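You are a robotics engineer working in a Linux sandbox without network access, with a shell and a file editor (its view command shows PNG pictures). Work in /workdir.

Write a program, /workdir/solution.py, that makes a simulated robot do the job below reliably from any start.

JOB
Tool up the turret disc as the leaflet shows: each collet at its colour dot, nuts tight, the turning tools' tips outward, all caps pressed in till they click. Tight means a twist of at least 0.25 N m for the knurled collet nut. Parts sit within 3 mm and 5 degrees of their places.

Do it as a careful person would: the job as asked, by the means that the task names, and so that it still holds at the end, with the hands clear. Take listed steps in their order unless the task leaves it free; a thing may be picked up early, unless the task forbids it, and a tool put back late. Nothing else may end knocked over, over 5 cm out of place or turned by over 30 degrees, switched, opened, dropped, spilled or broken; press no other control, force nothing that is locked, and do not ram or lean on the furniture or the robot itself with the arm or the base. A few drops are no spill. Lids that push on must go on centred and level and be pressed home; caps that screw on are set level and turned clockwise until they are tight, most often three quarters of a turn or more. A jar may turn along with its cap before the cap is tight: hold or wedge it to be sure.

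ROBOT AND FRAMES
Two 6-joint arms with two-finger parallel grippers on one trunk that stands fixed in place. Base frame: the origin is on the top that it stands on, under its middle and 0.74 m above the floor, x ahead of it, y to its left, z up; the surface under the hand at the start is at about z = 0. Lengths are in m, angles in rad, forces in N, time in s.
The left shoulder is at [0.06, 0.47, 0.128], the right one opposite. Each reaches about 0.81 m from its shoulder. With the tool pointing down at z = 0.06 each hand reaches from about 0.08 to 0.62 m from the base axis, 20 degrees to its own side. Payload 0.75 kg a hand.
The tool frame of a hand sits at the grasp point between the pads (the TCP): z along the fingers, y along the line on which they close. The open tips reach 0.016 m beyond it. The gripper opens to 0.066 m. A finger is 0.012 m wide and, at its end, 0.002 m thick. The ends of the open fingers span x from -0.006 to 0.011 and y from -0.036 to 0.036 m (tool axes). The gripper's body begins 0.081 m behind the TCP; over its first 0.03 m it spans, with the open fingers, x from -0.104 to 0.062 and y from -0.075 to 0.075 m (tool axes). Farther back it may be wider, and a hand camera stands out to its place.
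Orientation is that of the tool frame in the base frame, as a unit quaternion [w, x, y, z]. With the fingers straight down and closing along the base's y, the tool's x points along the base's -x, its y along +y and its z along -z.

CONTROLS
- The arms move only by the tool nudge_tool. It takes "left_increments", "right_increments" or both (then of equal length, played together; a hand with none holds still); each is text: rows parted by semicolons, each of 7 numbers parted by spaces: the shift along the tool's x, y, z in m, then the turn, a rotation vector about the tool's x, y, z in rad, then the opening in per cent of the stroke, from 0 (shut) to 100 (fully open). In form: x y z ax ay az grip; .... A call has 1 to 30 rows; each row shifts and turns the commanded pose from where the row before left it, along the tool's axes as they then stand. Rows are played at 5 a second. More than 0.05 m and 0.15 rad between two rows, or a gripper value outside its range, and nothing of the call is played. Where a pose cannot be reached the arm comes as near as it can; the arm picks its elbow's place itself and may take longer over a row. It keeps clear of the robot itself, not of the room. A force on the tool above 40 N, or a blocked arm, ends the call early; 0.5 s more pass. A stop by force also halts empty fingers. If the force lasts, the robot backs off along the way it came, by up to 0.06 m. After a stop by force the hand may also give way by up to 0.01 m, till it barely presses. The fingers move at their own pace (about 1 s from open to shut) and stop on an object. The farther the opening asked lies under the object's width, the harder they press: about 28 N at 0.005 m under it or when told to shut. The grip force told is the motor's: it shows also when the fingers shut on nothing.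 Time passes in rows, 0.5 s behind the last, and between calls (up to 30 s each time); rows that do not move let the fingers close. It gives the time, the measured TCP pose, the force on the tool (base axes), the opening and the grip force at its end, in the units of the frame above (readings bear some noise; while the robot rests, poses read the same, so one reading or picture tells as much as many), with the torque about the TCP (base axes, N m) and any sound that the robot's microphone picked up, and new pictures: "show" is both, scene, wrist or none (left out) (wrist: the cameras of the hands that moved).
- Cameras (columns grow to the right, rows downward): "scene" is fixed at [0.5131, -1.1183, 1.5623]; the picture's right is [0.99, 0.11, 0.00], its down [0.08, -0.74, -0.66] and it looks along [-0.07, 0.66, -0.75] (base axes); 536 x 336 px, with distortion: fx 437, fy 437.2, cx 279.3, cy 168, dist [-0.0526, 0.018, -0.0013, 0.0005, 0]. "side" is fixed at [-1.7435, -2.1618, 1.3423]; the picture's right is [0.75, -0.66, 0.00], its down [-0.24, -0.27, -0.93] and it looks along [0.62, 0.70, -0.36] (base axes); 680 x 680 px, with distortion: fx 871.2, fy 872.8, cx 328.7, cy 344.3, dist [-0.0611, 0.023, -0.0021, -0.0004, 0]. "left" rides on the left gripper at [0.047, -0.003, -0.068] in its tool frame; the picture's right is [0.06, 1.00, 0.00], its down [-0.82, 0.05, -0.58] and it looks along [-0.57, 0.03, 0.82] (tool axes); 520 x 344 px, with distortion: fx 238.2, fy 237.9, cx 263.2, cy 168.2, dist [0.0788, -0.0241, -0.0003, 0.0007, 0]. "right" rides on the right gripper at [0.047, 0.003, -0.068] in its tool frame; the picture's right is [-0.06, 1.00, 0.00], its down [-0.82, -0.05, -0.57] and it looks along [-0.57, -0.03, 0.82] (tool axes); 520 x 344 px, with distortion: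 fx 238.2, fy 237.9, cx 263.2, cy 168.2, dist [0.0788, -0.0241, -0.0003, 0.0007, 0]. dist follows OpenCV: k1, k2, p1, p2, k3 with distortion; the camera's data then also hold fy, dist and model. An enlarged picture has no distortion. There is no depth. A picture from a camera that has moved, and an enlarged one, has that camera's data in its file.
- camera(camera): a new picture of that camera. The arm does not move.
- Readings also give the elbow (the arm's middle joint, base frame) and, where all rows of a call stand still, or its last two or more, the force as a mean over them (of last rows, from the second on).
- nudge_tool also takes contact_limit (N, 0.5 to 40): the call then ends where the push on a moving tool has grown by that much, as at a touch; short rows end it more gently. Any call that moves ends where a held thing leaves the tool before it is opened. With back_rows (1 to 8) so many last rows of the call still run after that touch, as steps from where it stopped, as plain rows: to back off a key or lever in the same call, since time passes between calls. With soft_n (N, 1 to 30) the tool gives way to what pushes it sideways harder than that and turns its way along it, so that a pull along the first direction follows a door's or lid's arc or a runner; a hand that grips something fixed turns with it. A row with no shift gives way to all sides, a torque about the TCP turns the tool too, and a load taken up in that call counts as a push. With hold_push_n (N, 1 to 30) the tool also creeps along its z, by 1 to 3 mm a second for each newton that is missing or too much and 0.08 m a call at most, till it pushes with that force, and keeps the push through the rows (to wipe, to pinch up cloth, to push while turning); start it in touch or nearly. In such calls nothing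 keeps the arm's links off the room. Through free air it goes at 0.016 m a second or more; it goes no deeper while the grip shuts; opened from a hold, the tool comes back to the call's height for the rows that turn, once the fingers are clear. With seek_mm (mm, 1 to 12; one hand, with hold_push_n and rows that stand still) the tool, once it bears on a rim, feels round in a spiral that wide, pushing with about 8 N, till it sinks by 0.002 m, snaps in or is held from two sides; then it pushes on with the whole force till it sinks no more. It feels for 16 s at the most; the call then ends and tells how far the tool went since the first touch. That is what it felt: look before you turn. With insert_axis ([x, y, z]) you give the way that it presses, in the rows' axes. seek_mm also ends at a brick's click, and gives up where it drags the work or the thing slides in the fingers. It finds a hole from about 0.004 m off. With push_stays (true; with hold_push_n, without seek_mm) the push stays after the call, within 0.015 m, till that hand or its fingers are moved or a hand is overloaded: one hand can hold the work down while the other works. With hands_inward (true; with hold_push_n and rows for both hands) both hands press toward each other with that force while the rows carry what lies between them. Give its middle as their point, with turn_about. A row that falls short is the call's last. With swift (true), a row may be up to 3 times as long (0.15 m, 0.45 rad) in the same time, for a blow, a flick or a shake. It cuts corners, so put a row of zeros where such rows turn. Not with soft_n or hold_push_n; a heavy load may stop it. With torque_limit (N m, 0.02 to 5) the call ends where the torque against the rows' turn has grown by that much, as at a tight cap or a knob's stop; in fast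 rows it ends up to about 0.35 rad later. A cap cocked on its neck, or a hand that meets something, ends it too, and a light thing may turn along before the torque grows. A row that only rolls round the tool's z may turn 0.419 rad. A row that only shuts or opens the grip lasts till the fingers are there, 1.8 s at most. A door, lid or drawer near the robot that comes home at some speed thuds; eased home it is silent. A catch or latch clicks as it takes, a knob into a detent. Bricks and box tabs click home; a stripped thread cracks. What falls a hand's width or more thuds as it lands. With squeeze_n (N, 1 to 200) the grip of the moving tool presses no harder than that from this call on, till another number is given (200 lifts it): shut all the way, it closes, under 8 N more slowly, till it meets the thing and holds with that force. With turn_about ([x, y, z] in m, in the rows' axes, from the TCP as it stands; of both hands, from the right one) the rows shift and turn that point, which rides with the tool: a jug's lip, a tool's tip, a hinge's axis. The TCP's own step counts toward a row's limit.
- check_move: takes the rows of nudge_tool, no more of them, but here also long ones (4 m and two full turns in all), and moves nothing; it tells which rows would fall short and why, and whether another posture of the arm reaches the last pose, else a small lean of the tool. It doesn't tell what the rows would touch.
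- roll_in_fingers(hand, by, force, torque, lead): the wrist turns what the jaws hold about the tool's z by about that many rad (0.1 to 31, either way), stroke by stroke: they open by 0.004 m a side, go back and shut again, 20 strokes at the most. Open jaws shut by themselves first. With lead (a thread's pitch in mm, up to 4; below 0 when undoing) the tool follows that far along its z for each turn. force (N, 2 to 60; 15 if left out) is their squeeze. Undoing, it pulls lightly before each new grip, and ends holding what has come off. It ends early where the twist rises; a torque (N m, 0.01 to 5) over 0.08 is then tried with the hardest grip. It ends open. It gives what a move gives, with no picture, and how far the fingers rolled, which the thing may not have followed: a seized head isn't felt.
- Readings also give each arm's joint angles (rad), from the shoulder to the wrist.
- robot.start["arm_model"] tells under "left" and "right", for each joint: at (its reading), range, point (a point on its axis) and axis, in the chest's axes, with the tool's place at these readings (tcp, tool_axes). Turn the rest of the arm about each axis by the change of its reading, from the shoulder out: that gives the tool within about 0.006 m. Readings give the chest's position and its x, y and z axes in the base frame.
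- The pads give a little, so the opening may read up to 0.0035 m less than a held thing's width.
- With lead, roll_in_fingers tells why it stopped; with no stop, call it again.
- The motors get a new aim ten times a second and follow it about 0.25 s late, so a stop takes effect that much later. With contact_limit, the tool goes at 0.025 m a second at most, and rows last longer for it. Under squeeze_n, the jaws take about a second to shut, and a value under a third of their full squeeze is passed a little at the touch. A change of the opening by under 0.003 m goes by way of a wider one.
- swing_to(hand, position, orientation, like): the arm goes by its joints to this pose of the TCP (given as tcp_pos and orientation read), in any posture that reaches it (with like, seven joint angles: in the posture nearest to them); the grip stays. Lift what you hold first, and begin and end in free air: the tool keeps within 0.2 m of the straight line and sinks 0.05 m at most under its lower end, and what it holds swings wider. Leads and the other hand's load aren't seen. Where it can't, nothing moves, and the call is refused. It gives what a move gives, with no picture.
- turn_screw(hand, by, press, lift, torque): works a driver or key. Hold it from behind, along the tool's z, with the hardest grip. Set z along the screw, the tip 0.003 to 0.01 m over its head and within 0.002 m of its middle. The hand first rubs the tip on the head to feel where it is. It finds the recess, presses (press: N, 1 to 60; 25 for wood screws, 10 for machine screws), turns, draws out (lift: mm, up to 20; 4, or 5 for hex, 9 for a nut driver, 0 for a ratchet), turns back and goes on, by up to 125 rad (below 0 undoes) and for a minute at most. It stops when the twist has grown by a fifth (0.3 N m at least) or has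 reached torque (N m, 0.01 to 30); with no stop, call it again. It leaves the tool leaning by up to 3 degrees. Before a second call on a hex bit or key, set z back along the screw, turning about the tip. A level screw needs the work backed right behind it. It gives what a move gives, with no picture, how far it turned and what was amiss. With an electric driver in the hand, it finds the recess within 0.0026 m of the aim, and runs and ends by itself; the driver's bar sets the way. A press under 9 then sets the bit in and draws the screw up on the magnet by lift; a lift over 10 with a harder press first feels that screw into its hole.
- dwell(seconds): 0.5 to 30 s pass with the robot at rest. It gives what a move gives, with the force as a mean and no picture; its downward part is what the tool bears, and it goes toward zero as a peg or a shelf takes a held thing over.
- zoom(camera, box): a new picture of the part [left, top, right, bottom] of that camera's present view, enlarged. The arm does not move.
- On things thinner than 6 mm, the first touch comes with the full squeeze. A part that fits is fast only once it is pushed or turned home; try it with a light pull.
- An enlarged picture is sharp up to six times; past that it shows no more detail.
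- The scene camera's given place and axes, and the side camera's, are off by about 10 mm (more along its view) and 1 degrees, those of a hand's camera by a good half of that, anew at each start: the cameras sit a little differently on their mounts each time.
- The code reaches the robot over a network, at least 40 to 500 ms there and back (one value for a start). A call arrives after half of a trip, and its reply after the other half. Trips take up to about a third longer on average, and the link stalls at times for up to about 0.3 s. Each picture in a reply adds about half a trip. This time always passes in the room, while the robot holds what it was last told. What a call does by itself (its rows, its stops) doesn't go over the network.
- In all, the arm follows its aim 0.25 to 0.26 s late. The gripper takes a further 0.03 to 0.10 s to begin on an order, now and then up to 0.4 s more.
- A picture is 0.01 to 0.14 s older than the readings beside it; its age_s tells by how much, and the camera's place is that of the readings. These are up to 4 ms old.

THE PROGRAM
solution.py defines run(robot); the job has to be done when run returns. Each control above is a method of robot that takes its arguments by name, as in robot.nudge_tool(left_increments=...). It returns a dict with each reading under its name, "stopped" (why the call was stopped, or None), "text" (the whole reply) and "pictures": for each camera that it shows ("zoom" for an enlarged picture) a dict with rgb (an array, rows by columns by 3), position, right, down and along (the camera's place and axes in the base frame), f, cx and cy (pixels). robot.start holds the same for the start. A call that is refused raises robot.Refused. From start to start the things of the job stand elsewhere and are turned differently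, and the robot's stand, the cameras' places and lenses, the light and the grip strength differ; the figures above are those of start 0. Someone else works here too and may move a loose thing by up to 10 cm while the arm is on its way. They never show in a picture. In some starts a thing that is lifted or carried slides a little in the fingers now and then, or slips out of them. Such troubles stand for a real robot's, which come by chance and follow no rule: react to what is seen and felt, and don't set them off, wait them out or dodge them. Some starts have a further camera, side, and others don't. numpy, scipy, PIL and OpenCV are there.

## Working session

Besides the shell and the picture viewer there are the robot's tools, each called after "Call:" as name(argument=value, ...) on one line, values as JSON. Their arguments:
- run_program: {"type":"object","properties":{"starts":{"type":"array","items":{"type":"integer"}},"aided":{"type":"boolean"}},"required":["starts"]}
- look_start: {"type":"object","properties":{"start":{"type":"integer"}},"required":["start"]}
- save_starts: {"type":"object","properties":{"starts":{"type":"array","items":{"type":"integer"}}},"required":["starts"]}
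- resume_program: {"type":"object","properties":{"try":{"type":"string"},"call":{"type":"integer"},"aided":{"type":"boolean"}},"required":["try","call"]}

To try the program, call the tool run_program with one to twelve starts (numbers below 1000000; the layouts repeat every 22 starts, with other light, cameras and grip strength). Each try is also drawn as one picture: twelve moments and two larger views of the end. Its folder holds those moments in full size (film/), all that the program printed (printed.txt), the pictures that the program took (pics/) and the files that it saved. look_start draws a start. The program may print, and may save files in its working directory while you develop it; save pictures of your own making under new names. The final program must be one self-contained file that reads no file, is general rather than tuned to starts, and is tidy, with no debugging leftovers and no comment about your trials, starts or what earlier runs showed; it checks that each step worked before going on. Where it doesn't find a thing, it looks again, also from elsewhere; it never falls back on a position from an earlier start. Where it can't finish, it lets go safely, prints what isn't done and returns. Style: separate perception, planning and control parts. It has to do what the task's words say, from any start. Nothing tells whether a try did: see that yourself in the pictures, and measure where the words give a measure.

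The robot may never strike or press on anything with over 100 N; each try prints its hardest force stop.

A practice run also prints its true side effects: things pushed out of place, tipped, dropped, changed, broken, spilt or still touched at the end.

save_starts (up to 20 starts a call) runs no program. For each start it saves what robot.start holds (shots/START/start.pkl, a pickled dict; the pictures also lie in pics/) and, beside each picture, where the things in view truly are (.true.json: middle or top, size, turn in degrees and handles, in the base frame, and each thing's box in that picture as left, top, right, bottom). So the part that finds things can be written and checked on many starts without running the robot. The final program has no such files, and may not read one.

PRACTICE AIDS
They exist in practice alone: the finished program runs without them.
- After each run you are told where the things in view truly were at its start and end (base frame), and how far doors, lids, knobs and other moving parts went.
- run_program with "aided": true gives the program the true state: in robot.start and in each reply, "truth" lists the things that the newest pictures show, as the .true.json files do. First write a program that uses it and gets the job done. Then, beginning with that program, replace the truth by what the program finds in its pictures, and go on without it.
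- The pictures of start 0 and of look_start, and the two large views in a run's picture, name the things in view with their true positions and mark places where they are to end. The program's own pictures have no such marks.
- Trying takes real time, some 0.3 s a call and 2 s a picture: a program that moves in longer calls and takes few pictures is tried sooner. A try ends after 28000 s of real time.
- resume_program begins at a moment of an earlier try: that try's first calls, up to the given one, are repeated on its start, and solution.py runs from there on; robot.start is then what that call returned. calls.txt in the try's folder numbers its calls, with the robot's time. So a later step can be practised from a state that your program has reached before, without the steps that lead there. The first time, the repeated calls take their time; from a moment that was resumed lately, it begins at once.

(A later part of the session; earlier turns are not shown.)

```bash
cd /workdir && cat src/n_routes.py src/p_arm.py
```

```text
# =============================================================================
# Planning: how a part gets to its place
# =============================================================================

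class Route(NamedTuple):
    """The next leg of a part's way: to its "seat", to the "table", or through the "air" to the taker."""
    cost: float
    way: str = ""
    start: Hold = NO_HOLD
    end: Hold = NO_HOLD
    taker: Hold = NO_HOLD


NO_ROUTE = Route(np.inf)


@lru_cache(maxsize=None)
def meeting_places():
    """Poses, above everything on the disc, at which a part may change hands."""
    turns = [turn(UP, yaw * DEG) @ turn(Y_AXIS, tilt * DEG) @ turn(UP, spin * DEG)
             for yaw in range(0, 360, 30) for tilt in range(0, 181, 30) for spin in range(0, 360, 30)]
    return np.array([shift(x, y, 0.22) @ turned for x in (0.24, 0.34) for y in (-0.06, 0.06) for turned in turns])


def free_spots(world, bodies, chains, count=14):
    """Roomy places on the table that the arms reach easily, and what each costs."""
    inside = cv2.erode(world.on_table.astype(np.uint8), np.ones((25, 25)))[::4, ::4] > 0
    spots = world.grid[::4, ::4][inside]
    room = np.min([shape.distance_to(apply(inverse(frame), spots + UP * height))
                   for shape, frame in bodies for height in (0.01, 0.04)], axis=0)
    costs = 2 * ramp(room, 0.11, 0.045)
    for chain in chains:
        costs += ramp(np.abs(np.linalg.norm((spots - chain.shoulder)[:, :2], axis=1) - 0.4), 0.05, 0.25)
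    chosen = []
    for i in np.argsort(costs):
        if len(chosen) < count and room[i] > 0.045 and all(np.linalg.norm(spots[i] - spots[k]) > 0.055 for k in chosen):
            chosen.append(i)
    return spots[chosen], costs[chosen]


class Router:
    """Finds the best way for one part to its seat: in one grasp if that is easy, else by a change of grasp."""

    EASY = 5.0
    CHANGE = 3.0

    def __init__(self, world, chains, step, thing, target):
        self.world, self.chains, self.step, self.thing, self.target = world, chains, step, thing, target
        self.kind = step.kind
        self.bodies = world.bodies(thing)
        self.obstacles = Obstacles(self.bodies)

    def options(self, chain, grasps, frames, **details):
        return Options(chain, self.obstacles, self.kind, grasps, [self.kind.twins(frame) for frame in frames], **details)

    def at_seat(self, chain, grasps, short=0.0):
        entry = self.step.entry * MM
        return self.options(chain, grasps, [shift(z=short) @ self.target], rise=entry + 0.015 - short, lean=1.2,
                            floor=self.target[2, 3] + entry * (self.kind is not NUT))

    @cached_property
    def seats(self):
        return {chain: self.at_seat(chain, grasps_of(self.kind)) for chain in self.chains}

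    @cached_property
    def picks(self):
        floor = self.world.ground(self.thing.middle)
        return [self.options(chain, grasps_of(self.kind), [self.thing.frame], rise=0.04, floor=floor) for chain in self.chains]

    def direct(self, sources):
        routes = []
        for source in sources:
            seat = self.at_seat(source.chain, source.grasps, 3 * MM) if isinstance(source, InHand) else self.seats[source.chain]
            cost, holds = best_grasp([source, seat])
            routes.append(Route(cost, "seat", *holds))
        return cheapest(routes)

    def indirect(self, sources, best):
        """The best route with a change of grasp, or the given one if that is no worse."""
        upright, *other_rests = self.kind.rests
        searches = [lambda source: self.by_air(source)]
        if self.kind.stands:
            searches.insert(0, lambda source: self.by_table(source, upright))
        searches += [lambda source, rest=rest: self.by_table(source, rest) for rest in other_rests]
        for count, search in enumerate(searches):
            if best.cost > self.EASY + 4 * count:
                best = cheapest([best] + [search(source) for source in sources])
        return best

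    def on_table(self, stage, rest, frames):
        """The options to put down, or take up, the part in a resting pose with a grasp that suits the stage."""
        tools = self.kind.twins(rest) @ np.array([grasp.frame for grasp in stage.grasps])[:, None]
        grasps = shortlist(stage, (lowest_point(tools) > 1.2 * MM).any(axis=1))
        return grasps and self.options(stage.chain, grasps, frames, rise=0.03)

    def by_table(self, source, rest, onward=True):
        """Put the part down; with onward, so that an arm can take it from there straight to its seat."""
        routes = [NO_ROUTE]
        rolls = abs(rest[2, 2]) < 0.9 and not self.kind.symmetry
        for seat in self.seats.values() if onward else [source]:
            if np.isinf(seat.bound).all() or np.isinf(source.bound).all():
                continue
            spots, costs = free_spots(self.world, self.bodies, {source.chain, seat.chain})
            headings = self.kind.headings(rest, 30 * DEG)
            frames = [shift(*spot) @ turn(UP, angle) @ rest for spot in spots for angle in headings]
            sides = [self.on_table(stage, rest, frames) for stage in ((source, seat) if onward else (source,))]
            if frames and all(sides):
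                cost, (end, *_) = best_place(sides, np.repeat(costs, len(headings)))
                if cost < np.inf:
                    routes.append(Route(cost + self.CHANGE + 3 * rolls, "table", self.start_for(source, end), end))
        return cheapest(routes)

    @staticmethod
    def start_for(source, hold):
        return source.best(next(i for i, grasp in enumerate(source.grasps) if grasp.frame is hold.grasp.frame))

    def by_air(self, source):
        """Hand the part to the other arm, in a grasp with which that one can seat it."""
        seat = next(options for chain, options in self.seats.items() if chain is not source.chain)
        gives, takes = (np.flatnonzero(np.isfinite(stage.bound[:, 0])) for stage in (source, seat))
        if not len(gives) or not len(takes):
            return NO_ROUTE
        spins = self.kind.twins(np.eye(4), 4)
        give_tools = np.array([source.grasps[i].frame for i in gives])
        take_tools = spins[:, None] @ np.array([seat.grasps[i].frame for i in takes])
        give_costs, take_costs = ((stage.own + stage.bound[:, 0])[some] for stage, some in ((source, gives), (seat, takes)))
        pairs = self.nearness(give_tools, take_tools)
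        for _ in range(400):
            spin, a, b = np.unravel_index((pairs + give_costs[:, None] + take_costs).argmin(), pairs.shape)
            if np.isinf(pairs[spin, a, b] + give_costs[a] + take_costs[b]):
                break
            start, end = source.best(gives[a]), seat.best(takes[b])
            exact = source.own[gives[a]] + start.cost, seat.own[takes[b]] + end.cost
            if exact != (give_costs[a], take_costs[b]):
                give_costs[a], take_costs[b] = exact
                continue
            route = self.meeting(start, end._replace(grasp=end.grasp._replace(frame=take_tools[spin, b])))
            if route.cost < np.inf:
                return route._replace(cost=route.cost + sum(exact) + pairs[spin, a, b] + self.CHANGE + 1)
            alike = [[stage.grasps[i].family == hold.grasp.family for i in some]
                     for stage, some, hold in ((source, gives, start), (seat, takes, end))]
            pairs[spin][np.ix_(*alike)] += 0.4
            pairs[spin, a, b] = np.inf
        return NO_ROUTE

    @staticmethod
    def nearness(gives, takes):
        """A rough cost for how near two hands on one part come to each other."""
        pads = [(tools @ (PAD_X, 0, TIP_Z - 5 * MM, 1))[..., 2].astype(np.float32) for tools in (gives, takes)]
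        apart = np.abs(pads[0][:, None] - pads[1][:, None])
        facing, crossed = (gives[:, :3, axis].astype(np.float32) @ takes[..., :3, axis].swapaxes(1, 2).astype(np.float32)
                           for axis in (2, 1))
        costs = 2 * ramp(facing, -0.5, 0.1) + 2 * ramp(apart, 0.028, 0.012) * (0.3 + 0.7 * crossed ** 2)
        return np.where((facing > 0.2) | ((apart < 0.013) & (np.abs(crossed) > 0.5)), np.inf, costs)

    def meeting(self, giver, taker):
        """The route by which one hold's hand passes the part to the other's, if they leave each other room."""
        room = ROOMY
        for mover, stayer in ((giver, taker), (taker, giver)):
            still = Obstacles([(hand_shape(round(stayer.grasp.width)), stayer.grasp.frame)], table=False)
            room = min(room, still.clearance_along(hand_at(mover.grasp.width + 12), way_in(mover.grasp.frame)))
        if room < 4 * MM:
            return NO_ROUTE
        frames = meeting_places() @ shift(*-self.kind.shape.middle)
        sides = [Options(hold.chain, self.obstacles, self.kind, [hold.grasp._replace(cost=0.0)], frames[:, None], lean=0.1)
                 for hold in (giver, taker)]
        wrists = [(frames @ hold.grasp.frame @ (0, 0, -hold.chain.hand, 1))[:, 1] for hold in (giver, taker)]
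        apart = (wrists[0] - wrists[1]) * np.sign(giver.chain.shoulder[1])
        cost, holds = best_place(sides, np.where(apart > 0.2, ramp(apart, 0.3, 0.2), np.inf))
        if cost == np.inf:
            return NO_ROUTE
        end, taking = (hold._replace(opening=min(66, hold.grasp.width + 12)) for hold in holds)
        return Route(cost + ramp(room, 10 * MM, 4 * MM), "air", giver, end, taking)

    def aside(self, sources):
        """Put the part down in a roomier place, upright if that can be done."""
        routes = [self.by_table(source, rest, onward=False) for rest in self.kind.rests[not self.kind.stands:] for source in sources]
        return cheapest(routes)
# =============================================================================
# Control: one arm
# =============================================================================

class Trouble(Exception):
    """A step did not go as it should; spot is where things may no longer be as they were seen."""

    def __init__(self, message, spot=None):
        super().__init__(message)
        self.spot = spot


class Link:
    """The robot, and its latest reply."""

    def __init__(self, robot):
        self.robot = robot
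        self.reply = robot.start
        self.snaps = 0

    def call(self, control, **arguments):
        reply = getattr(self.robot, control)(**arguments)
        self.reply = {**self.reply, **reply}
        self.snaps += "snap" in str(reply.get("heard"))
        return reply


class Arm:
    # How far each joint trails its command before friction lets it move.
    PLAY = np.array([2.4, 12, 9, 2.2, 3.8, 2.4]) * 1e-3
    STROKE = 66.0

    def __init__(self, link, side):
        self.link, self.side = link, side
        self.chain = Chain(link.reply, side)
        self.lead = np.zeros(6)
        self.lag = np.zeros(3)   # how far the last move fell short, beyond what the play explains
        self.opening = self.STROKE
        self.lens = HandView(link.reply["pictures"][side], self.chain, link.reply)
        self.held = None    # the thing in the fingers
        self.grasp = None   # how it was meant to be held
        self.grip = None    # its pose in the tool's frame

    @property
    def reading(self):
        return self.chain.read_tool(self.link.reply)

    @property
    def tool(self):
        """Where the tool truly is."""
        return self.chain.true_tool(self.reading, self.chain.joints_for(self.reading))

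    @property
    def gap(self):
        return self.link.reply[self.side + "_finger_gap"] / MM

    @property
    def force(self):
        return np.array(self.link.reply[self.side + "_wrist_force"])

    def moving_bodies(self):
        hand = (hand_shape(round(self.gap)), np.eye(4))
        return [hand, (self.held.shape, self.grip)] if self.held else [hand]

    def send(self, steps, **options):
        """Play steps of the tool, each along its own axes; returns the last reply."""
        opening = min(100.0, 100 * self.opening / self.STROKE)
        rows = [" ".join(f"{value:.6f}" for value in (*step, opening)) for step in steps]
        for first in range(0, len(rows), 30):
            last = first + 30 >= len(rows)
            arguments = {**options, "show": options.get("show", "none") if last else "none"}
            reply = self.link.call("nudge_tool", **{self.side + "_increments": ";".join(rows[first:first + 30])}, **arguments)
            if reply["stopped"]:
                break
        if self.held:
            self.held.frame = self.tool @ self.grip
            if self.gap < self.grasp.width - 6 or "left the tool" in (reply["stopped"] or ""):
                thing, self.held = self.held, None
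                thing.frame = shift(z=-thing.frame[2, 3]) @ thing.frame
                raise Trouble(f"the {thing.kind.name} slipped from the {self.side} hand", thing.middle)
        return reply

    def rest(self, rows=1, **options):
        return self.send([np.zeros(6)] * rows, **options)

    def set_opening(self, opening, **options):
        self.opening = opening
        return self.rest(**options)

    def move(self, waypoints, straight=False, speed=0.2, **options):
        """Go through true tool poses, by straight lines or by the joints, allowing for the joints' play."""
        chain = self.chain
        start = chain.joints_for(self.reading)
        before, lead, steps = start, self.lead, []
        for waypoint in waypoints:
            goal = chain.joints_for(chain.reading_for(waypoint))
            way = np.sign(goal - before) * (np.abs(goal - before) > 0.12 * self.PLAY)
            needed = np.clip(0.4 * np.abs(goal - before), 0.3 * self.PLAY, self.PLAY)
            command, lead = before + lead, np.where(way != 0, way * np.maximum(way * lead, needed), lead)
            steps += self.steps_between(command, before + lead, goal + lead, straight, speed)
            if waypoint is not waypoints[-1]:
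                steps.append(np.zeros(6))
            before = goal
        self.lead = np.zeros(6)
        reply = self.send(steps, **options)
        if not reply["stopped"]:
            reached = chain.joints_for(self.reading)
            self.lead = np.clip(goal + lead - reached, -self.PLAY, self.PLAY)
            self.lag = (chain.links(goal + lead)[2] - chain.links(reached + self.lead)[2])[:3, 3]
        return reply

    def steps_between(self, command, a, b, straight, speed):
        """Rows that take the command, which is now near the joint angles a, from there to b."""
        start, end = self.chain.links(a)[2], self.chain.links(b)[2]
        count = max(1, math.ceil(np.abs(b - a).max() / 0.16), math.ceil(np.linalg.norm((end - start)[:3, 3]) / speed * 5))
        while True:
            times = np.linspace(0, 1, count + 1)
            shares = times - 0.6 * np.sin(2 * math.pi * times) / (2 * math.pi)
            poses = [blend(start, end, share) if straight else self.chain.links(a + (b - a) * share)[2] for share in shares]
            steps = [untwist(inverse(p) @ q) for p, q in zip([self.chain.links(command)[2]] + poses[1:], poses[1:])]
            if all(np.linalg.norm(step[:3]) < 0.048 and np.linalg.norm(step[3:]) < 0.145 for step in steps):
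                return steps
            count += 1 + count // 10

    def settle(self, target, point=(0, 0, 0), across=0.5 * MM, along=1.0 * MM, tries=7):
        """Correct the tool's pose until a point that rides with it is in place; returns its remaining error."""
        for attempt in range(tries + 1):
            tool = self.tool
            error = apply(target, point) - apply(tool, point)
            askew = np.linalg.norm(rotvec(target[:3, :3].T @ tool[:3, :3])) > 0.8 * DEG
            ease = 1 + 0.15 * attempt
            if attempt == tries or (math.hypot(*error[:2]) < across * ease and abs(error[2]) < along * ease and not askew):
                return error
            self.move([target if askew else shift(*error) @ tool], straight=True, speed=0.05)

    def glide(self, target, way, step=0.012, give=0.007):
        """Come to a pose along a line, in steps that each mend the last one's error.

        Returns False, with the push taken off, where something holds the tool back by more than give.
        """
        behind, short = 0.0, (target - self.tool)[:3, 3] @ way
        for _ in range(math.ceil(abs(short) / step) + 8):
            left = short * (1 - 1 / max(1, math.ceil(short / step)))
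            if self.move([shift(*-way * left) @ target], straight=True, speed=0.07)["stopped"]:
                return False
            behind, short = max(0.0, behind + self.lag @ way), (target - self.tool)[:3, 3] @ way
            if behind > give:
                self.send([untwist(shift(*-way @ self.tool[:3, :3] * min(behind, 0.04)))])
                return False
            if short < 2 * MM:
                break
        return short < 4 * MM

    def view(self):
        reply = self.link.call("camera", camera=self.side)
        return HandView(reply["pictures"][self.side], self.chain, self.link.reply)

    def zoom(self, points, most=6.0):
        """An enlarged view that holds the points."""
        pixels = self.lens.project(apply(inverse(self.tool @ self.chain.true_mount()), points))
        reply = self.link.call("zoom", camera=self.side, box=self.lens.box_round(pixels, most))
        return HandView(reply["pictures"]["zoom"], self.chain, self.link.reply)


class Crew:
    """Both arms, moving among the things of the world and keeping out of each other's way."""

    def __init__(self, robot):
        self.link = Link(robot)
        self.arms = [Arm(self.link, side) for side in ("left", "right")]
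        self.world = World([arm.chain for arm in self.arms])
        self.lowest = VANTAGE_HEIGHT - 0.035   # travel stays this high till the table's things are known

    def other(self, arm):
        return self.arms[1 - self.arms.index(arm)]

    def arm_for(self, hold):
        return next(arm for arm in self.arms if arm.chain is hold.chain)

    def travel(self, arm, goal):
        """Move an arm to a pose, round the things and the other hand."""
        other = self.other(arm)
        bodies = self.world.bodies(arm.held) + [(hand_shape(round(other.gap)), other.tool)]
        path = plan_path(arm.chain, Obstacles(bodies), arm.moving_bodies(), arm.tool, goal, self.lowest)
        if path is None:
            raise Trouble(f"the {arm.side} arm has no clear way")
        reply = arm.move(path)
        if reply["stopped"]:
            raise Trouble(f"the {arm.side} arm was stopped on its way: {reply['stopped']}", arm.tool[:3, 3])

    def park(self, arm):
        if np.linalg.norm(arm.tool[:3, 3] - vantage(arm.chain, 0.2)[:3, 3]) > 0.03:
            self.travel(arm, vantage(arm.chain, 0.2))

    def go(self, arm, goal):
        """Move an arm to a pose, with the other one out of the way."""
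        other = self.other(arm)
        if (other.tool[1, 3] - goal[1, 3]) * np.sign(other.chain.shoulder[1]) < 0.4 or abs(other.tool[1, 3]) < 0.3:
            self.park(other)
        self.travel(arm, goal)
```

```bash
cd /workdir && cat src/q_scout.py src/r_handling.py src/s_fitter.py src/t_job.py
```

```text
# =============================================================================
# Control: looking about
# =============================================================================

class Scout:
    """Takes the hands' cameras round the table and keeps the world up to date."""

    def __init__(self, crew):
        self.crew, self.world = crew, crew.world
        self.disc = None

    def tour(self, arm, places, stops, *apart_from):
        """Bring an arm to one good viewpoint after another; yields its lookout at each."""
        if arm.opening < arm.STROKE:
            arm.set_opening(arm.STROKE)
        lookout = Lookout(arm.lens, places, self.world.bodies(*apart_from))
        for _ in range(stops):
            tool = lookout.next(arm.tool)
            if tool is None:
                return
            self.crew.go(arm, tool)
            yield lookout

    def share(self, spots):
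        """For each empty hand, the spots that lie nearer to it than to another."""
        arms = [arm for arm in self.crew.arms if not arm.held]
        nearest = np.argmin([np.linalg.norm(spots - arm.chain.shoulder, axis=1) for arm in arms], axis=0)
        return [(arm, nearest == i) for i, arm in enumerate(arms) if (nearest == i).any()]

    def sweep(self, stops, near=None, within=None):
        """Wide views that cover the table as far as the arms reach, or a part of it."""
        spots = self.world.grid[::8, ::8][self.world.on_table[::8, ::8]]
        spots = spots[np.linalg.norm(spots - near * (1, 1, 0), axis=1) < within] if near is not None else spots
        spots = spots + UP * (self.world.ground(spots) + 0.02)[:, None]
        views = []
        for arm, mine in self.share(spots):
            mine &= np.linalg.norm(spots - arm.chain.shoulder, axis=1) < 0.66
            if mine.any():
                for lookout in self.tour(arm, spots[mine, None], stops):
                    views.append(arm.view())
                    if lookout.wanted.max() < 0.15:
                        break
        return views

    def close_ups(self, spots, radius=0.045, *apart_from):
        """Enlarged views of each spot, from two sides at least."""
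        spots, views = np.array(spots), []
        for arm, mine in self.share(spots):
            places = np.array([ring_round(spot, radius) for spot in spots[mine]])
            counts = np.zeros(len(places))
            for lookout in self.tour(arm, places, 2 + len(places), *apart_from):
                due = (lookout.seen > 0.2 * lookout.seen.max()) & (counts < 2)
                while due.any():
                    views.append(arm.zoom(places[np.argmax(due * lookout.seen)], 3.5))
                    shown = views[-1].shows(views[-1].pixels(places.reshape(-1, 3))).reshape(len(places), -1).all(axis=1)
                    shown[np.argmax(due * lookout.seen)] = True
                    counts += shown & due
                    due &= ~shown
                lookout.wanted = (counts < 2) / (1 + 0.5 * counts)
        return views

    def calibrate(self):
        """Sweep the table, and learn the arms' errors from the disc; returns the views."""
        survey = Survey(self.world, [arm.chain for arm in self.crew.arms])
        for arm in self.crew.arms:
            arm.move([shift(z=VANTAGE_HEIGHT - arm.tool[2, 3]) @ arm.tool], straight=True)
        views = self.sweep(12)
        for arm in self.crew.arms:
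            survey.learn_camera([view for view in views if view.chain is arm.chain])
        survey.find_disc(views)
        if survey.disc is None:
            views += self.sweep(20)
            survey.find_disc(views)
        if survey.disc is None:
            raise Trouble("the disc was not found")
        for arm in self.crew.arms:
            arm.lens.relocate()
            views += [arm.view() for _ in self.tour(arm, [ring_round(survey.disc.frame[:3, 3] + UP * 0.02, 0.06)], 6)]
        if not survey.find_disc(views):
            raise Trouble("the disc was not seen by both hands")
        survey.refine(views)
        self.disc = survey.disc
        return views

    def survey(self):
        """Find everything that the job needs, and what stands in its way."""
        views = self.calibrate()
        self.world.find_table(views)
        self.take_stock(views)

    def missing(self, kinds):
        return list((Counter(kinds) - Counter(thing.kind for thing in self.world.things)).elements())

    def take_stock(self, views, near=None, within=None):
        """Find whatever the world lacks: in these views first, then anywhere."""
        for kind in self.missing([LEAFLET, PLATE, RACK]):
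            if not Search(self.world, views).find([kind])[0]:
                views += self.sweep(8)
                Search(self.world, views).find([kind])
        self.crew.lowest = TRAVEL_HEIGHT
        for rack in self.world.all_of(RACK):
            if self.missing(list(RACK_SLOTS)):
                close = self.close_ups(apply(rack.frame, [(0, y, 0.015) for y in (-0.07, 0, 0.07)]), 0.055)
                Search(self.world, close).find_racked(self.missing(list(RACK_SLOTS)), rack)
        for count in range(4):
            if self.missing(PARTS):
                self.find(self.missing(PARTS), *((self.sweep(14),) if count else (views, near, within)))

    def look_again(self, spot):
        """Forget the loose things round a spot, and find them anew."""
        held = [arm.held for arm in self.crew.arms]
        stale = [thing for thing in self.world.things if thing.kind in (*PARTS, PLATE, RACK) and not thing.fitted
                 and thing not in held and np.linalg.norm((thing.middle - spot)[:2]) < 0.12 + thing.shape.radius]
        stale += [thing for thing in self.world.things if self.world.rack_round(thing.frame) in stale]
        self.world.things = [thing for thing in self.world.things if thing not in stale]
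        self.take_stock(self.sweep(6, spot, 0.22), spot, 0.35)

    def find(self, kinds, views, near=None, within=None):
        """Search wide views for things, and enter those that close-ups bear out."""
        sighted, doubtful = Search(self.world, views).find(kinds, near, within)
        spots = [thing.middle for thing in sighted]
        for _, kind, frame in doubtful:
            spot = apply(frame, kind.shape.middle)
            if len(spots) < len(kinds) + 1 and all(np.linalg.norm(spot - other) > 0.03 for other in spots):
                spots.append(spot)
        close = self.close_ups(spots, 0.045, *sighted) if spots else []
        self.world.things = [thing for thing in self.world.things if thing not in sighted]
        if close:
            Search(self.world, close).find(kinds, near, within)
# =============================================================================
# Control: taking, passing on and letting go
# =============================================================================

class Handler:
    PRESENT = 0.33

    def __init__(self, crew):
        self.crew, self.world = crew, crew.world

    def pick(self, thing, hold):
        """Take a thing from where it rests, and lift it clear."""
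        arm = self.crew.arm_for(hold)
        thing.frame, arm.opening = hold.frame, hold.opening
        self.crew.go(arm, hold.tool @ shift(z=-BACK_OFF))
        self.confirm(arm, thing)
        if np.abs(apply(thing.frame, thing.shape.corners) - apply(hold.frame, thing.shape.corners)).max() > 7 * MM:
            raise Trouble(f"the {thing.kind.name} is not quite where it was seen")
        self.grab(arm, thing, hold.grasp)
        self.take_up(arm, thing, hold.grasp)
        if not arm.glide(shift(z=0.04) @ arm.tool, UP, 0.014, 0.025):
            raise Trouble(f"the {thing.kind.name} does not come up")

    def confirm(self, arm, thing):
        view = arm.zoom(apply(thing.frame, thing.shape.middle + 1.3 * (thing.shape.corners - thing.shape.middle)), 4)
        score, frame = sight_resting(self.world, view, thing)
        if score < self.PRESENT:
            raise Trouble(f"the {thing.kind.name} is not where it was seen", thing.middle)
        thing.frame = frame

    def grab(self, arm, thing, grasp):
        """Bring the open fingers round a thing and shut them."""
        tool = thing.frame @ grasp.frame
        near = tool @ shift(z=-0.022)
        arm.move([near], straight=True, speed=0.1)
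        arm.settle(near, across=1.5 * MM, along=3 * MM, tries=3)
        if not arm.glide(tool, tool[:3, 2], 0.008):
            raise Trouble(f"something keeps the {arm.side} hand from the {thing.kind.name}", thing.middle)
        arm.settle(tool, across=1.0 * MM, along=0.7 * MM, tries=3)
        arm.set_opening(0)
        if not -4 < arm.gap - grasp.width < 2:
            raise Trouble(f"the fingers shut to {arm.gap:.0f} mm on the {thing.kind.name}", thing.middle)

    @staticmethod
    def take_up(arm, thing, grasp):
        arm.held, arm.grasp = thing, grasp
        arm.grip = between_fingers(inverse(arm.tool) @ thing.frame, grasp)

    def check_grip(self, arm):
        """Look how the held part sits in the fingers."""
        thing = arm.held
        view = arm.zoom(apply(thing.frame, thing.shape.corners), 4)
        fit = sight_held(view, arm.tool, thing.shape, between_fingers(arm.grip, arm.grasp))
        arm.grip, thing.frame = inverse(arm.tool) @ fit.frame, fit.frame

    @staticmethod
    def let_go(arm, opening):
        """Open the fingers and draw the hand back."""
        arm.held = None
        arm.set_opening(opening)
        tool = arm.tool
        arm.glide(tool @ shift(z=-0.03), -tool[:3, 2], 0.016, 0.02)
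        arm.move([tool @ shift(z=-BACK_OFF)], straight=True, speed=0.12)

    def set_down(self, hold):
        """Put the held part on the table."""
        arm = self.crew.arm_for(hold)
        self.crew.go(arm, shift(z=0.03) @ hold.frame @ inverse(arm.grip))
        self.check_grip(arm)
        tool, thing = hold.frame @ inverse(arm.grip), arm.held
        arm.glide(shift(z=5 * MM) @ tool, -UP)
        arm.glide(shift(z=-4 * MM) @ tool, -UP, 0.005, 0.004)
        if arm.tool[2, 3] > tool[2, 3] + 5 * MM:
            raise Trouble(f"something lies where the {thing.kind.name} was to be put down", thing.middle)
        thing.frame = shift(*(thing.frame - hold.frame)[:2, 3]) @ hold.frame
        self.let_go(arm, hold.opening)

    def hand_over(self, giving, taking):
        """Pass the held part to the other hand."""
        giver, taker = self.crew.arm_for(giving), self.crew.arm_for(taking)
        thing = giver.held
        self.crew.go(giver, giving.tool)
        giver.settle(giving.tool, across=2 * MM, along=2 * MM, tries=2)
        self.check_grip(giver)
        taker.opening = taking.opening
        self.crew.travel(taker, thing.frame @ taking.grasp.frame @ shift(z=-BACK_OFF))
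        view = taker.zoom(apply(thing.frame, thing.shape.corners), 4)
        thing.frame = sight_offered(view, thing, giver.moving_bodies()[0][0], giver.tool).frame
        self.grab(taker, thing, taking.grasp)
        self.take_up(taker, thing, taking.grasp)
        self.let_go(giver, giving.opening)
        self.crew.park(giver)
# =============================================================================
# Control: seating the parts
# =============================================================================

class Fitter:
    """Does one step's work at the disc."""

    PROBES = [(0, 0), (0, 0), (1.5, 0), (-1.5, 0), (0, 1.5), (0, -1.5), (3, 0), (-3, 0)]
    CAP_PUSH = 25

    def __init__(self, crew, handler, step):
        self.crew, self.world, self.handler, self.step = crew, crew.world, handler, step
        self.disc = self.world.all_of(DISC)[0]
        self.place = self.disc.frame @ step.place

    def sight_seat(self, arm):
        """The small motion from where the seat is held to be to where this hand sees it."""
        error = sight_fixed(self.world, arm.view(), self.disc, self.disc.frame).frame @ inverse(self.disc.frame)
        if self.step.seat is not DISC:
            seat = min(self.world.all_of(self.step.seat), key=lambda thing: np.linalg.norm((thing.frame - self.place)[:2, 3]))
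            view = arm.zoom(apply(seat.frame, seat.shape.corners[seat.shape.corners[:, 2] > 0.02]), 4)
            error = sight_fixed(self.world, view, seat, error @ seat.frame).frame @ inverse(seat.frame)
        return error

    def above(self, arm, target, height):
        """The tool's pose with the held part that many millimetres over the target."""
        return shift(z=height * MM) @ target @ inverse(arm.grip)

    def insert(self, hold):
        """Put the held part in its seat; False if it has moved so in the fingers that its way must be planned anew."""
        arm, step = self.crew.arm_for(hold), self.step
        thing, planned = arm.held, arm.grip
        self.place = shift(z=(self.place - hold.frame)[2, 3]) @ hold.frame
        self.crew.go(arm, self.above(arm, self.place, step.entry + 18))
        for probe in self.PROBES:
            self.handler.check_grip(arm)
            if np.abs(apply(arm.grip, thing.shape.corners) - apply(planned, thing.shape.corners)).max() > 7 * MM:
                return False
            if self.lower(arm, probe):
                break
            arm.glide(self.above(arm, self.place, step.entry + 12), UP, give=0.03)
        else:
            raise Trouble(f"the {thing.kind.name} does not go in")
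        snaps = self.crew.link.snaps
        if step.kind in CAPS:
            self.press(arm)
        thing.frame = self.place
        self.handler.let_go(arm, hold.opening)
        if step.kind in CAPS:
            self.snap_in(arm, thing, snaps)
        self.inspect(arm, thing, step.proud * (step.kind is NUT))
        thing.fitted = True
        return True

    def lower(self, arm, probe):
        """Let the held part down into its seat, aiming off by the probe; whether it went in."""
        step = self.step
        arm.glide(self.above(arm, self.place, step.entry + 9), -UP, give=0.02)
        target = self.sight_seat(arm) @ self.place
        across = arm.tool[:3, 1]
        target = shift(*(probe[0] * np.cross(across, UP) + probe[1] * across) * MM) @ target
        arm.settle(self.above(arm, target, step.entry + 4), point=arm.grip[:3, 3], across=0.5 * MM, along=2 * MM, tries=5)
        if step.kind is NUT:
            arm.glide(self.above(arm, target, 15), -UP, 0.012, 0.005)
        else:
            arm.glide(self.above(arm, target, step.entry - 6), -UP, 0.005, 0.004)
        if (arm.held.frame - target)[2, 3] / MM < max(step.entry - 3.5, 0):
            arm.glide(self.above(arm, target, step.proud - 3), -UP, 0.007, 0.007)
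        return (arm.held.frame - target)[2, 3] / MM < step.proud + 4

    def press(self, arm):
        arm.lead[:] = 0
        arm.rest(12, hold_push_n=self.CAP_PUSH, insert_axis=[float(value) for value in -arm.tool[2, :3]])

    def snap_in(self, arm, thing, snaps):
        """Press on a cap with shut fingers until it has clicked."""
        for _ in range(3):
            if self.crew.link.snaps > snaps:
                return
            self.inspect(arm, thing, self.step.proud, 4)
            axes = arm.tool[:3, :3]
            tips = finger_shape(0).corners @ axes.T
            lowest = tips[tips[:, 2] < tips[:, 2].min() + 2 * MM].mean(axis=0)
            tool = pose(apply(thing.frame, (0, 0, thing.shape.bounds[1, 2])) - lowest, axes)
            arm.set_opening(0)
            arm.move([shift(z=0.02) @ tool], straight=True, speed=0.1)
            arm.settle(shift(z=0.012) @ tool, across=MM, along=3 * MM, tries=3)
            arm.glide(tool, -UP, 0.005, 0.005)
            self.press(arm)
            arm.glide(shift(z=0.03) @ tool, UP, give=0.03)
            arm.opening = arm.STROKE
            arm.move([tool @ shift(z=-BACK_OFF)], straight=True, speed=0.1)
        if self.crew.link.snaps == snaps:
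            raise Trouble(f"the {thing.kind.name} does not click in")

    def inspect(self, arm, thing, expected, tolerance=2.5):
        """Look that the part stands on its seat's axis, so many millimetres above its place; returns its height."""
        top = shift(z=self.step.entry * MM * 0.3) @ self.place
        view = arm.zoom(np.vstack([apply(frame, thing.shape.corners * (1.3, 1.3, 1)) for frame in (self.place, top)]), 4)
        heights = [expected, *np.arange(0, min(self.step.entry, 36) + 3, 4)]
        fit, height = sight_seated(self.world, view, thing, self.place, heights)
        if fit.support < 0.3 or abs(height - expected) > tolerance:
            raise Trouble(f"the {thing.kind.name} does not sit right", thing.middle)
        return height

    def tighten(self, nut):
        """Screw a nut down, stroke by stroke, until it resists."""
        chain, tools = plan_stroke([arm.chain for arm in self.crew.arms], Obstacles(self.world.bodies(nut)), self.place)
        if chain is None:
            raise Trouble("no hand gets at the nut")
        arm = next(arm for arm in self.crew.arms if arm.chain is chain)
        arm.opening = NUT_OPENING
        self.crew.go(arm, tools[0] @ shift(z=-BACK_OFF))
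        height = self.inspect(arm, nut, self.step.proud / 2, self.step.proud)
        stops = tools[np.linspace(0, len(tools) - 1, len(tools) // 6 + 2).astype(int)]
        sweep = (len(tools) - 1) * STROKE_STEP
        arm.glide(shift(z=height * MM) @ tools[0], tools[0][:3, 2])
        for _ in range(math.ceil(32 / sweep)):
            arm.settle(shift(z=height * MM) @ tools[0], across=0.8 * MM, along=2 * MM, tries=3)
            arm.set_opening(0)
            height = max(0.0, height - NUT_LEAD * sweep / (2 * math.pi))
            reply = arm.move(list(shift(z=(height - 2) * MM) @ stops[1:]), straight=True, torque_limit=0.3)
            if reply["stopped"]:
                return arm, tools
            arm.set_opening(NUT_OPENING)
            arm.move(list(shift(z=height * MM) @ stops[-2::-1]), straight=True)
        raise Trouble("the nut does not come tight")
# =============================================================================
# The job
# =============================================================================

class Job:
    ATTEMPTS = 12

    def __init__(self, crew):
        self.crew, self.world = crew, crew.world
        self.chains = [arm.chain for arm in crew.arms]
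        self.scout, self.handler = Scout(crew), Handler(crew)

    @property
    def disc(self):
        return self.world.all_of(DISC)[0]

    def router(self, step, thing):
        return Router(self.world, self.chains, step, thing, self.disc.frame @ step.place)

    def fetch(self, step):
        """Pick up the part that can best be brought to the step's seat."""
        routers = [self.router(step, thing) for thing in self.world.all_of(step.kind) if not thing.fitted]
        if not routers:
            raise Trouble(f"no {step.kind.name} was found")
        route, router = min(((router.direct(router.picks), router) for router in routers), key=lambda pair: pair[0].cost)
        for other in routers:
            better = other.indirect(other.picks, route)
            if better is not route:
                route, router = better, other
        if route.cost == np.inf:
            route, router = min(((router.aside(router.picks), router) for router in routers), key=lambda pair: pair[0].cost)
        if route.cost == np.inf:
            raise Trouble(f"no hand can get at the {step.kind.name}", router.thing.middle)
        self.handler.pick(router.thing, route.start)

    def carry_on(self, step, arm):
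        """Take the held part one leg further; returns whether it is now seated."""
        router = self.router(step, arm.held)
        sources = [InHand(arm.chain, step.kind, arm.grasp._replace(frame=inverse(arm.grip)))]
        route = router.indirect(sources, router.direct(sources))
        if route.cost == np.inf:
            route = router.aside(sources)
        if route.way == "seat":
            return Fitter(self.crew, self.handler, step).insert(route.end)
        if route.way == "table":
            self.handler.set_down(route.end)
        elif route.way == "air":
            self.handler.hand_over(route.end, route.taker)
        else:
            raise Trouble(f"there is no way on for the {step.kind.name}")
        return False

    def recover(self, trouble):
        """Draw the hands clear, and look again where things may have changed."""
        for arm in self.crew.arms:
            if not arm.held and arm.opening == 0:
                self.handler.let_go(arm, min(arm.STROKE, arm.gap + 12))
        if trouble.spot is not None:
            self.scout.look_again(trouble.spot)

    def do(self, step):
        for _ in range(self.ATTEMPTS):
            try:
                arm = next((arm for arm in self.crew.arms if arm.held), None)
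                if arm is None:
                    self.fetch(step)
                elif self.carry_on(step, arm):
                    return
            except Trouble as trouble:
                print(f"{step}: {trouble}")
                self.recover(trouble)
        raise Trouble(f"{step} could not be fitted")
```

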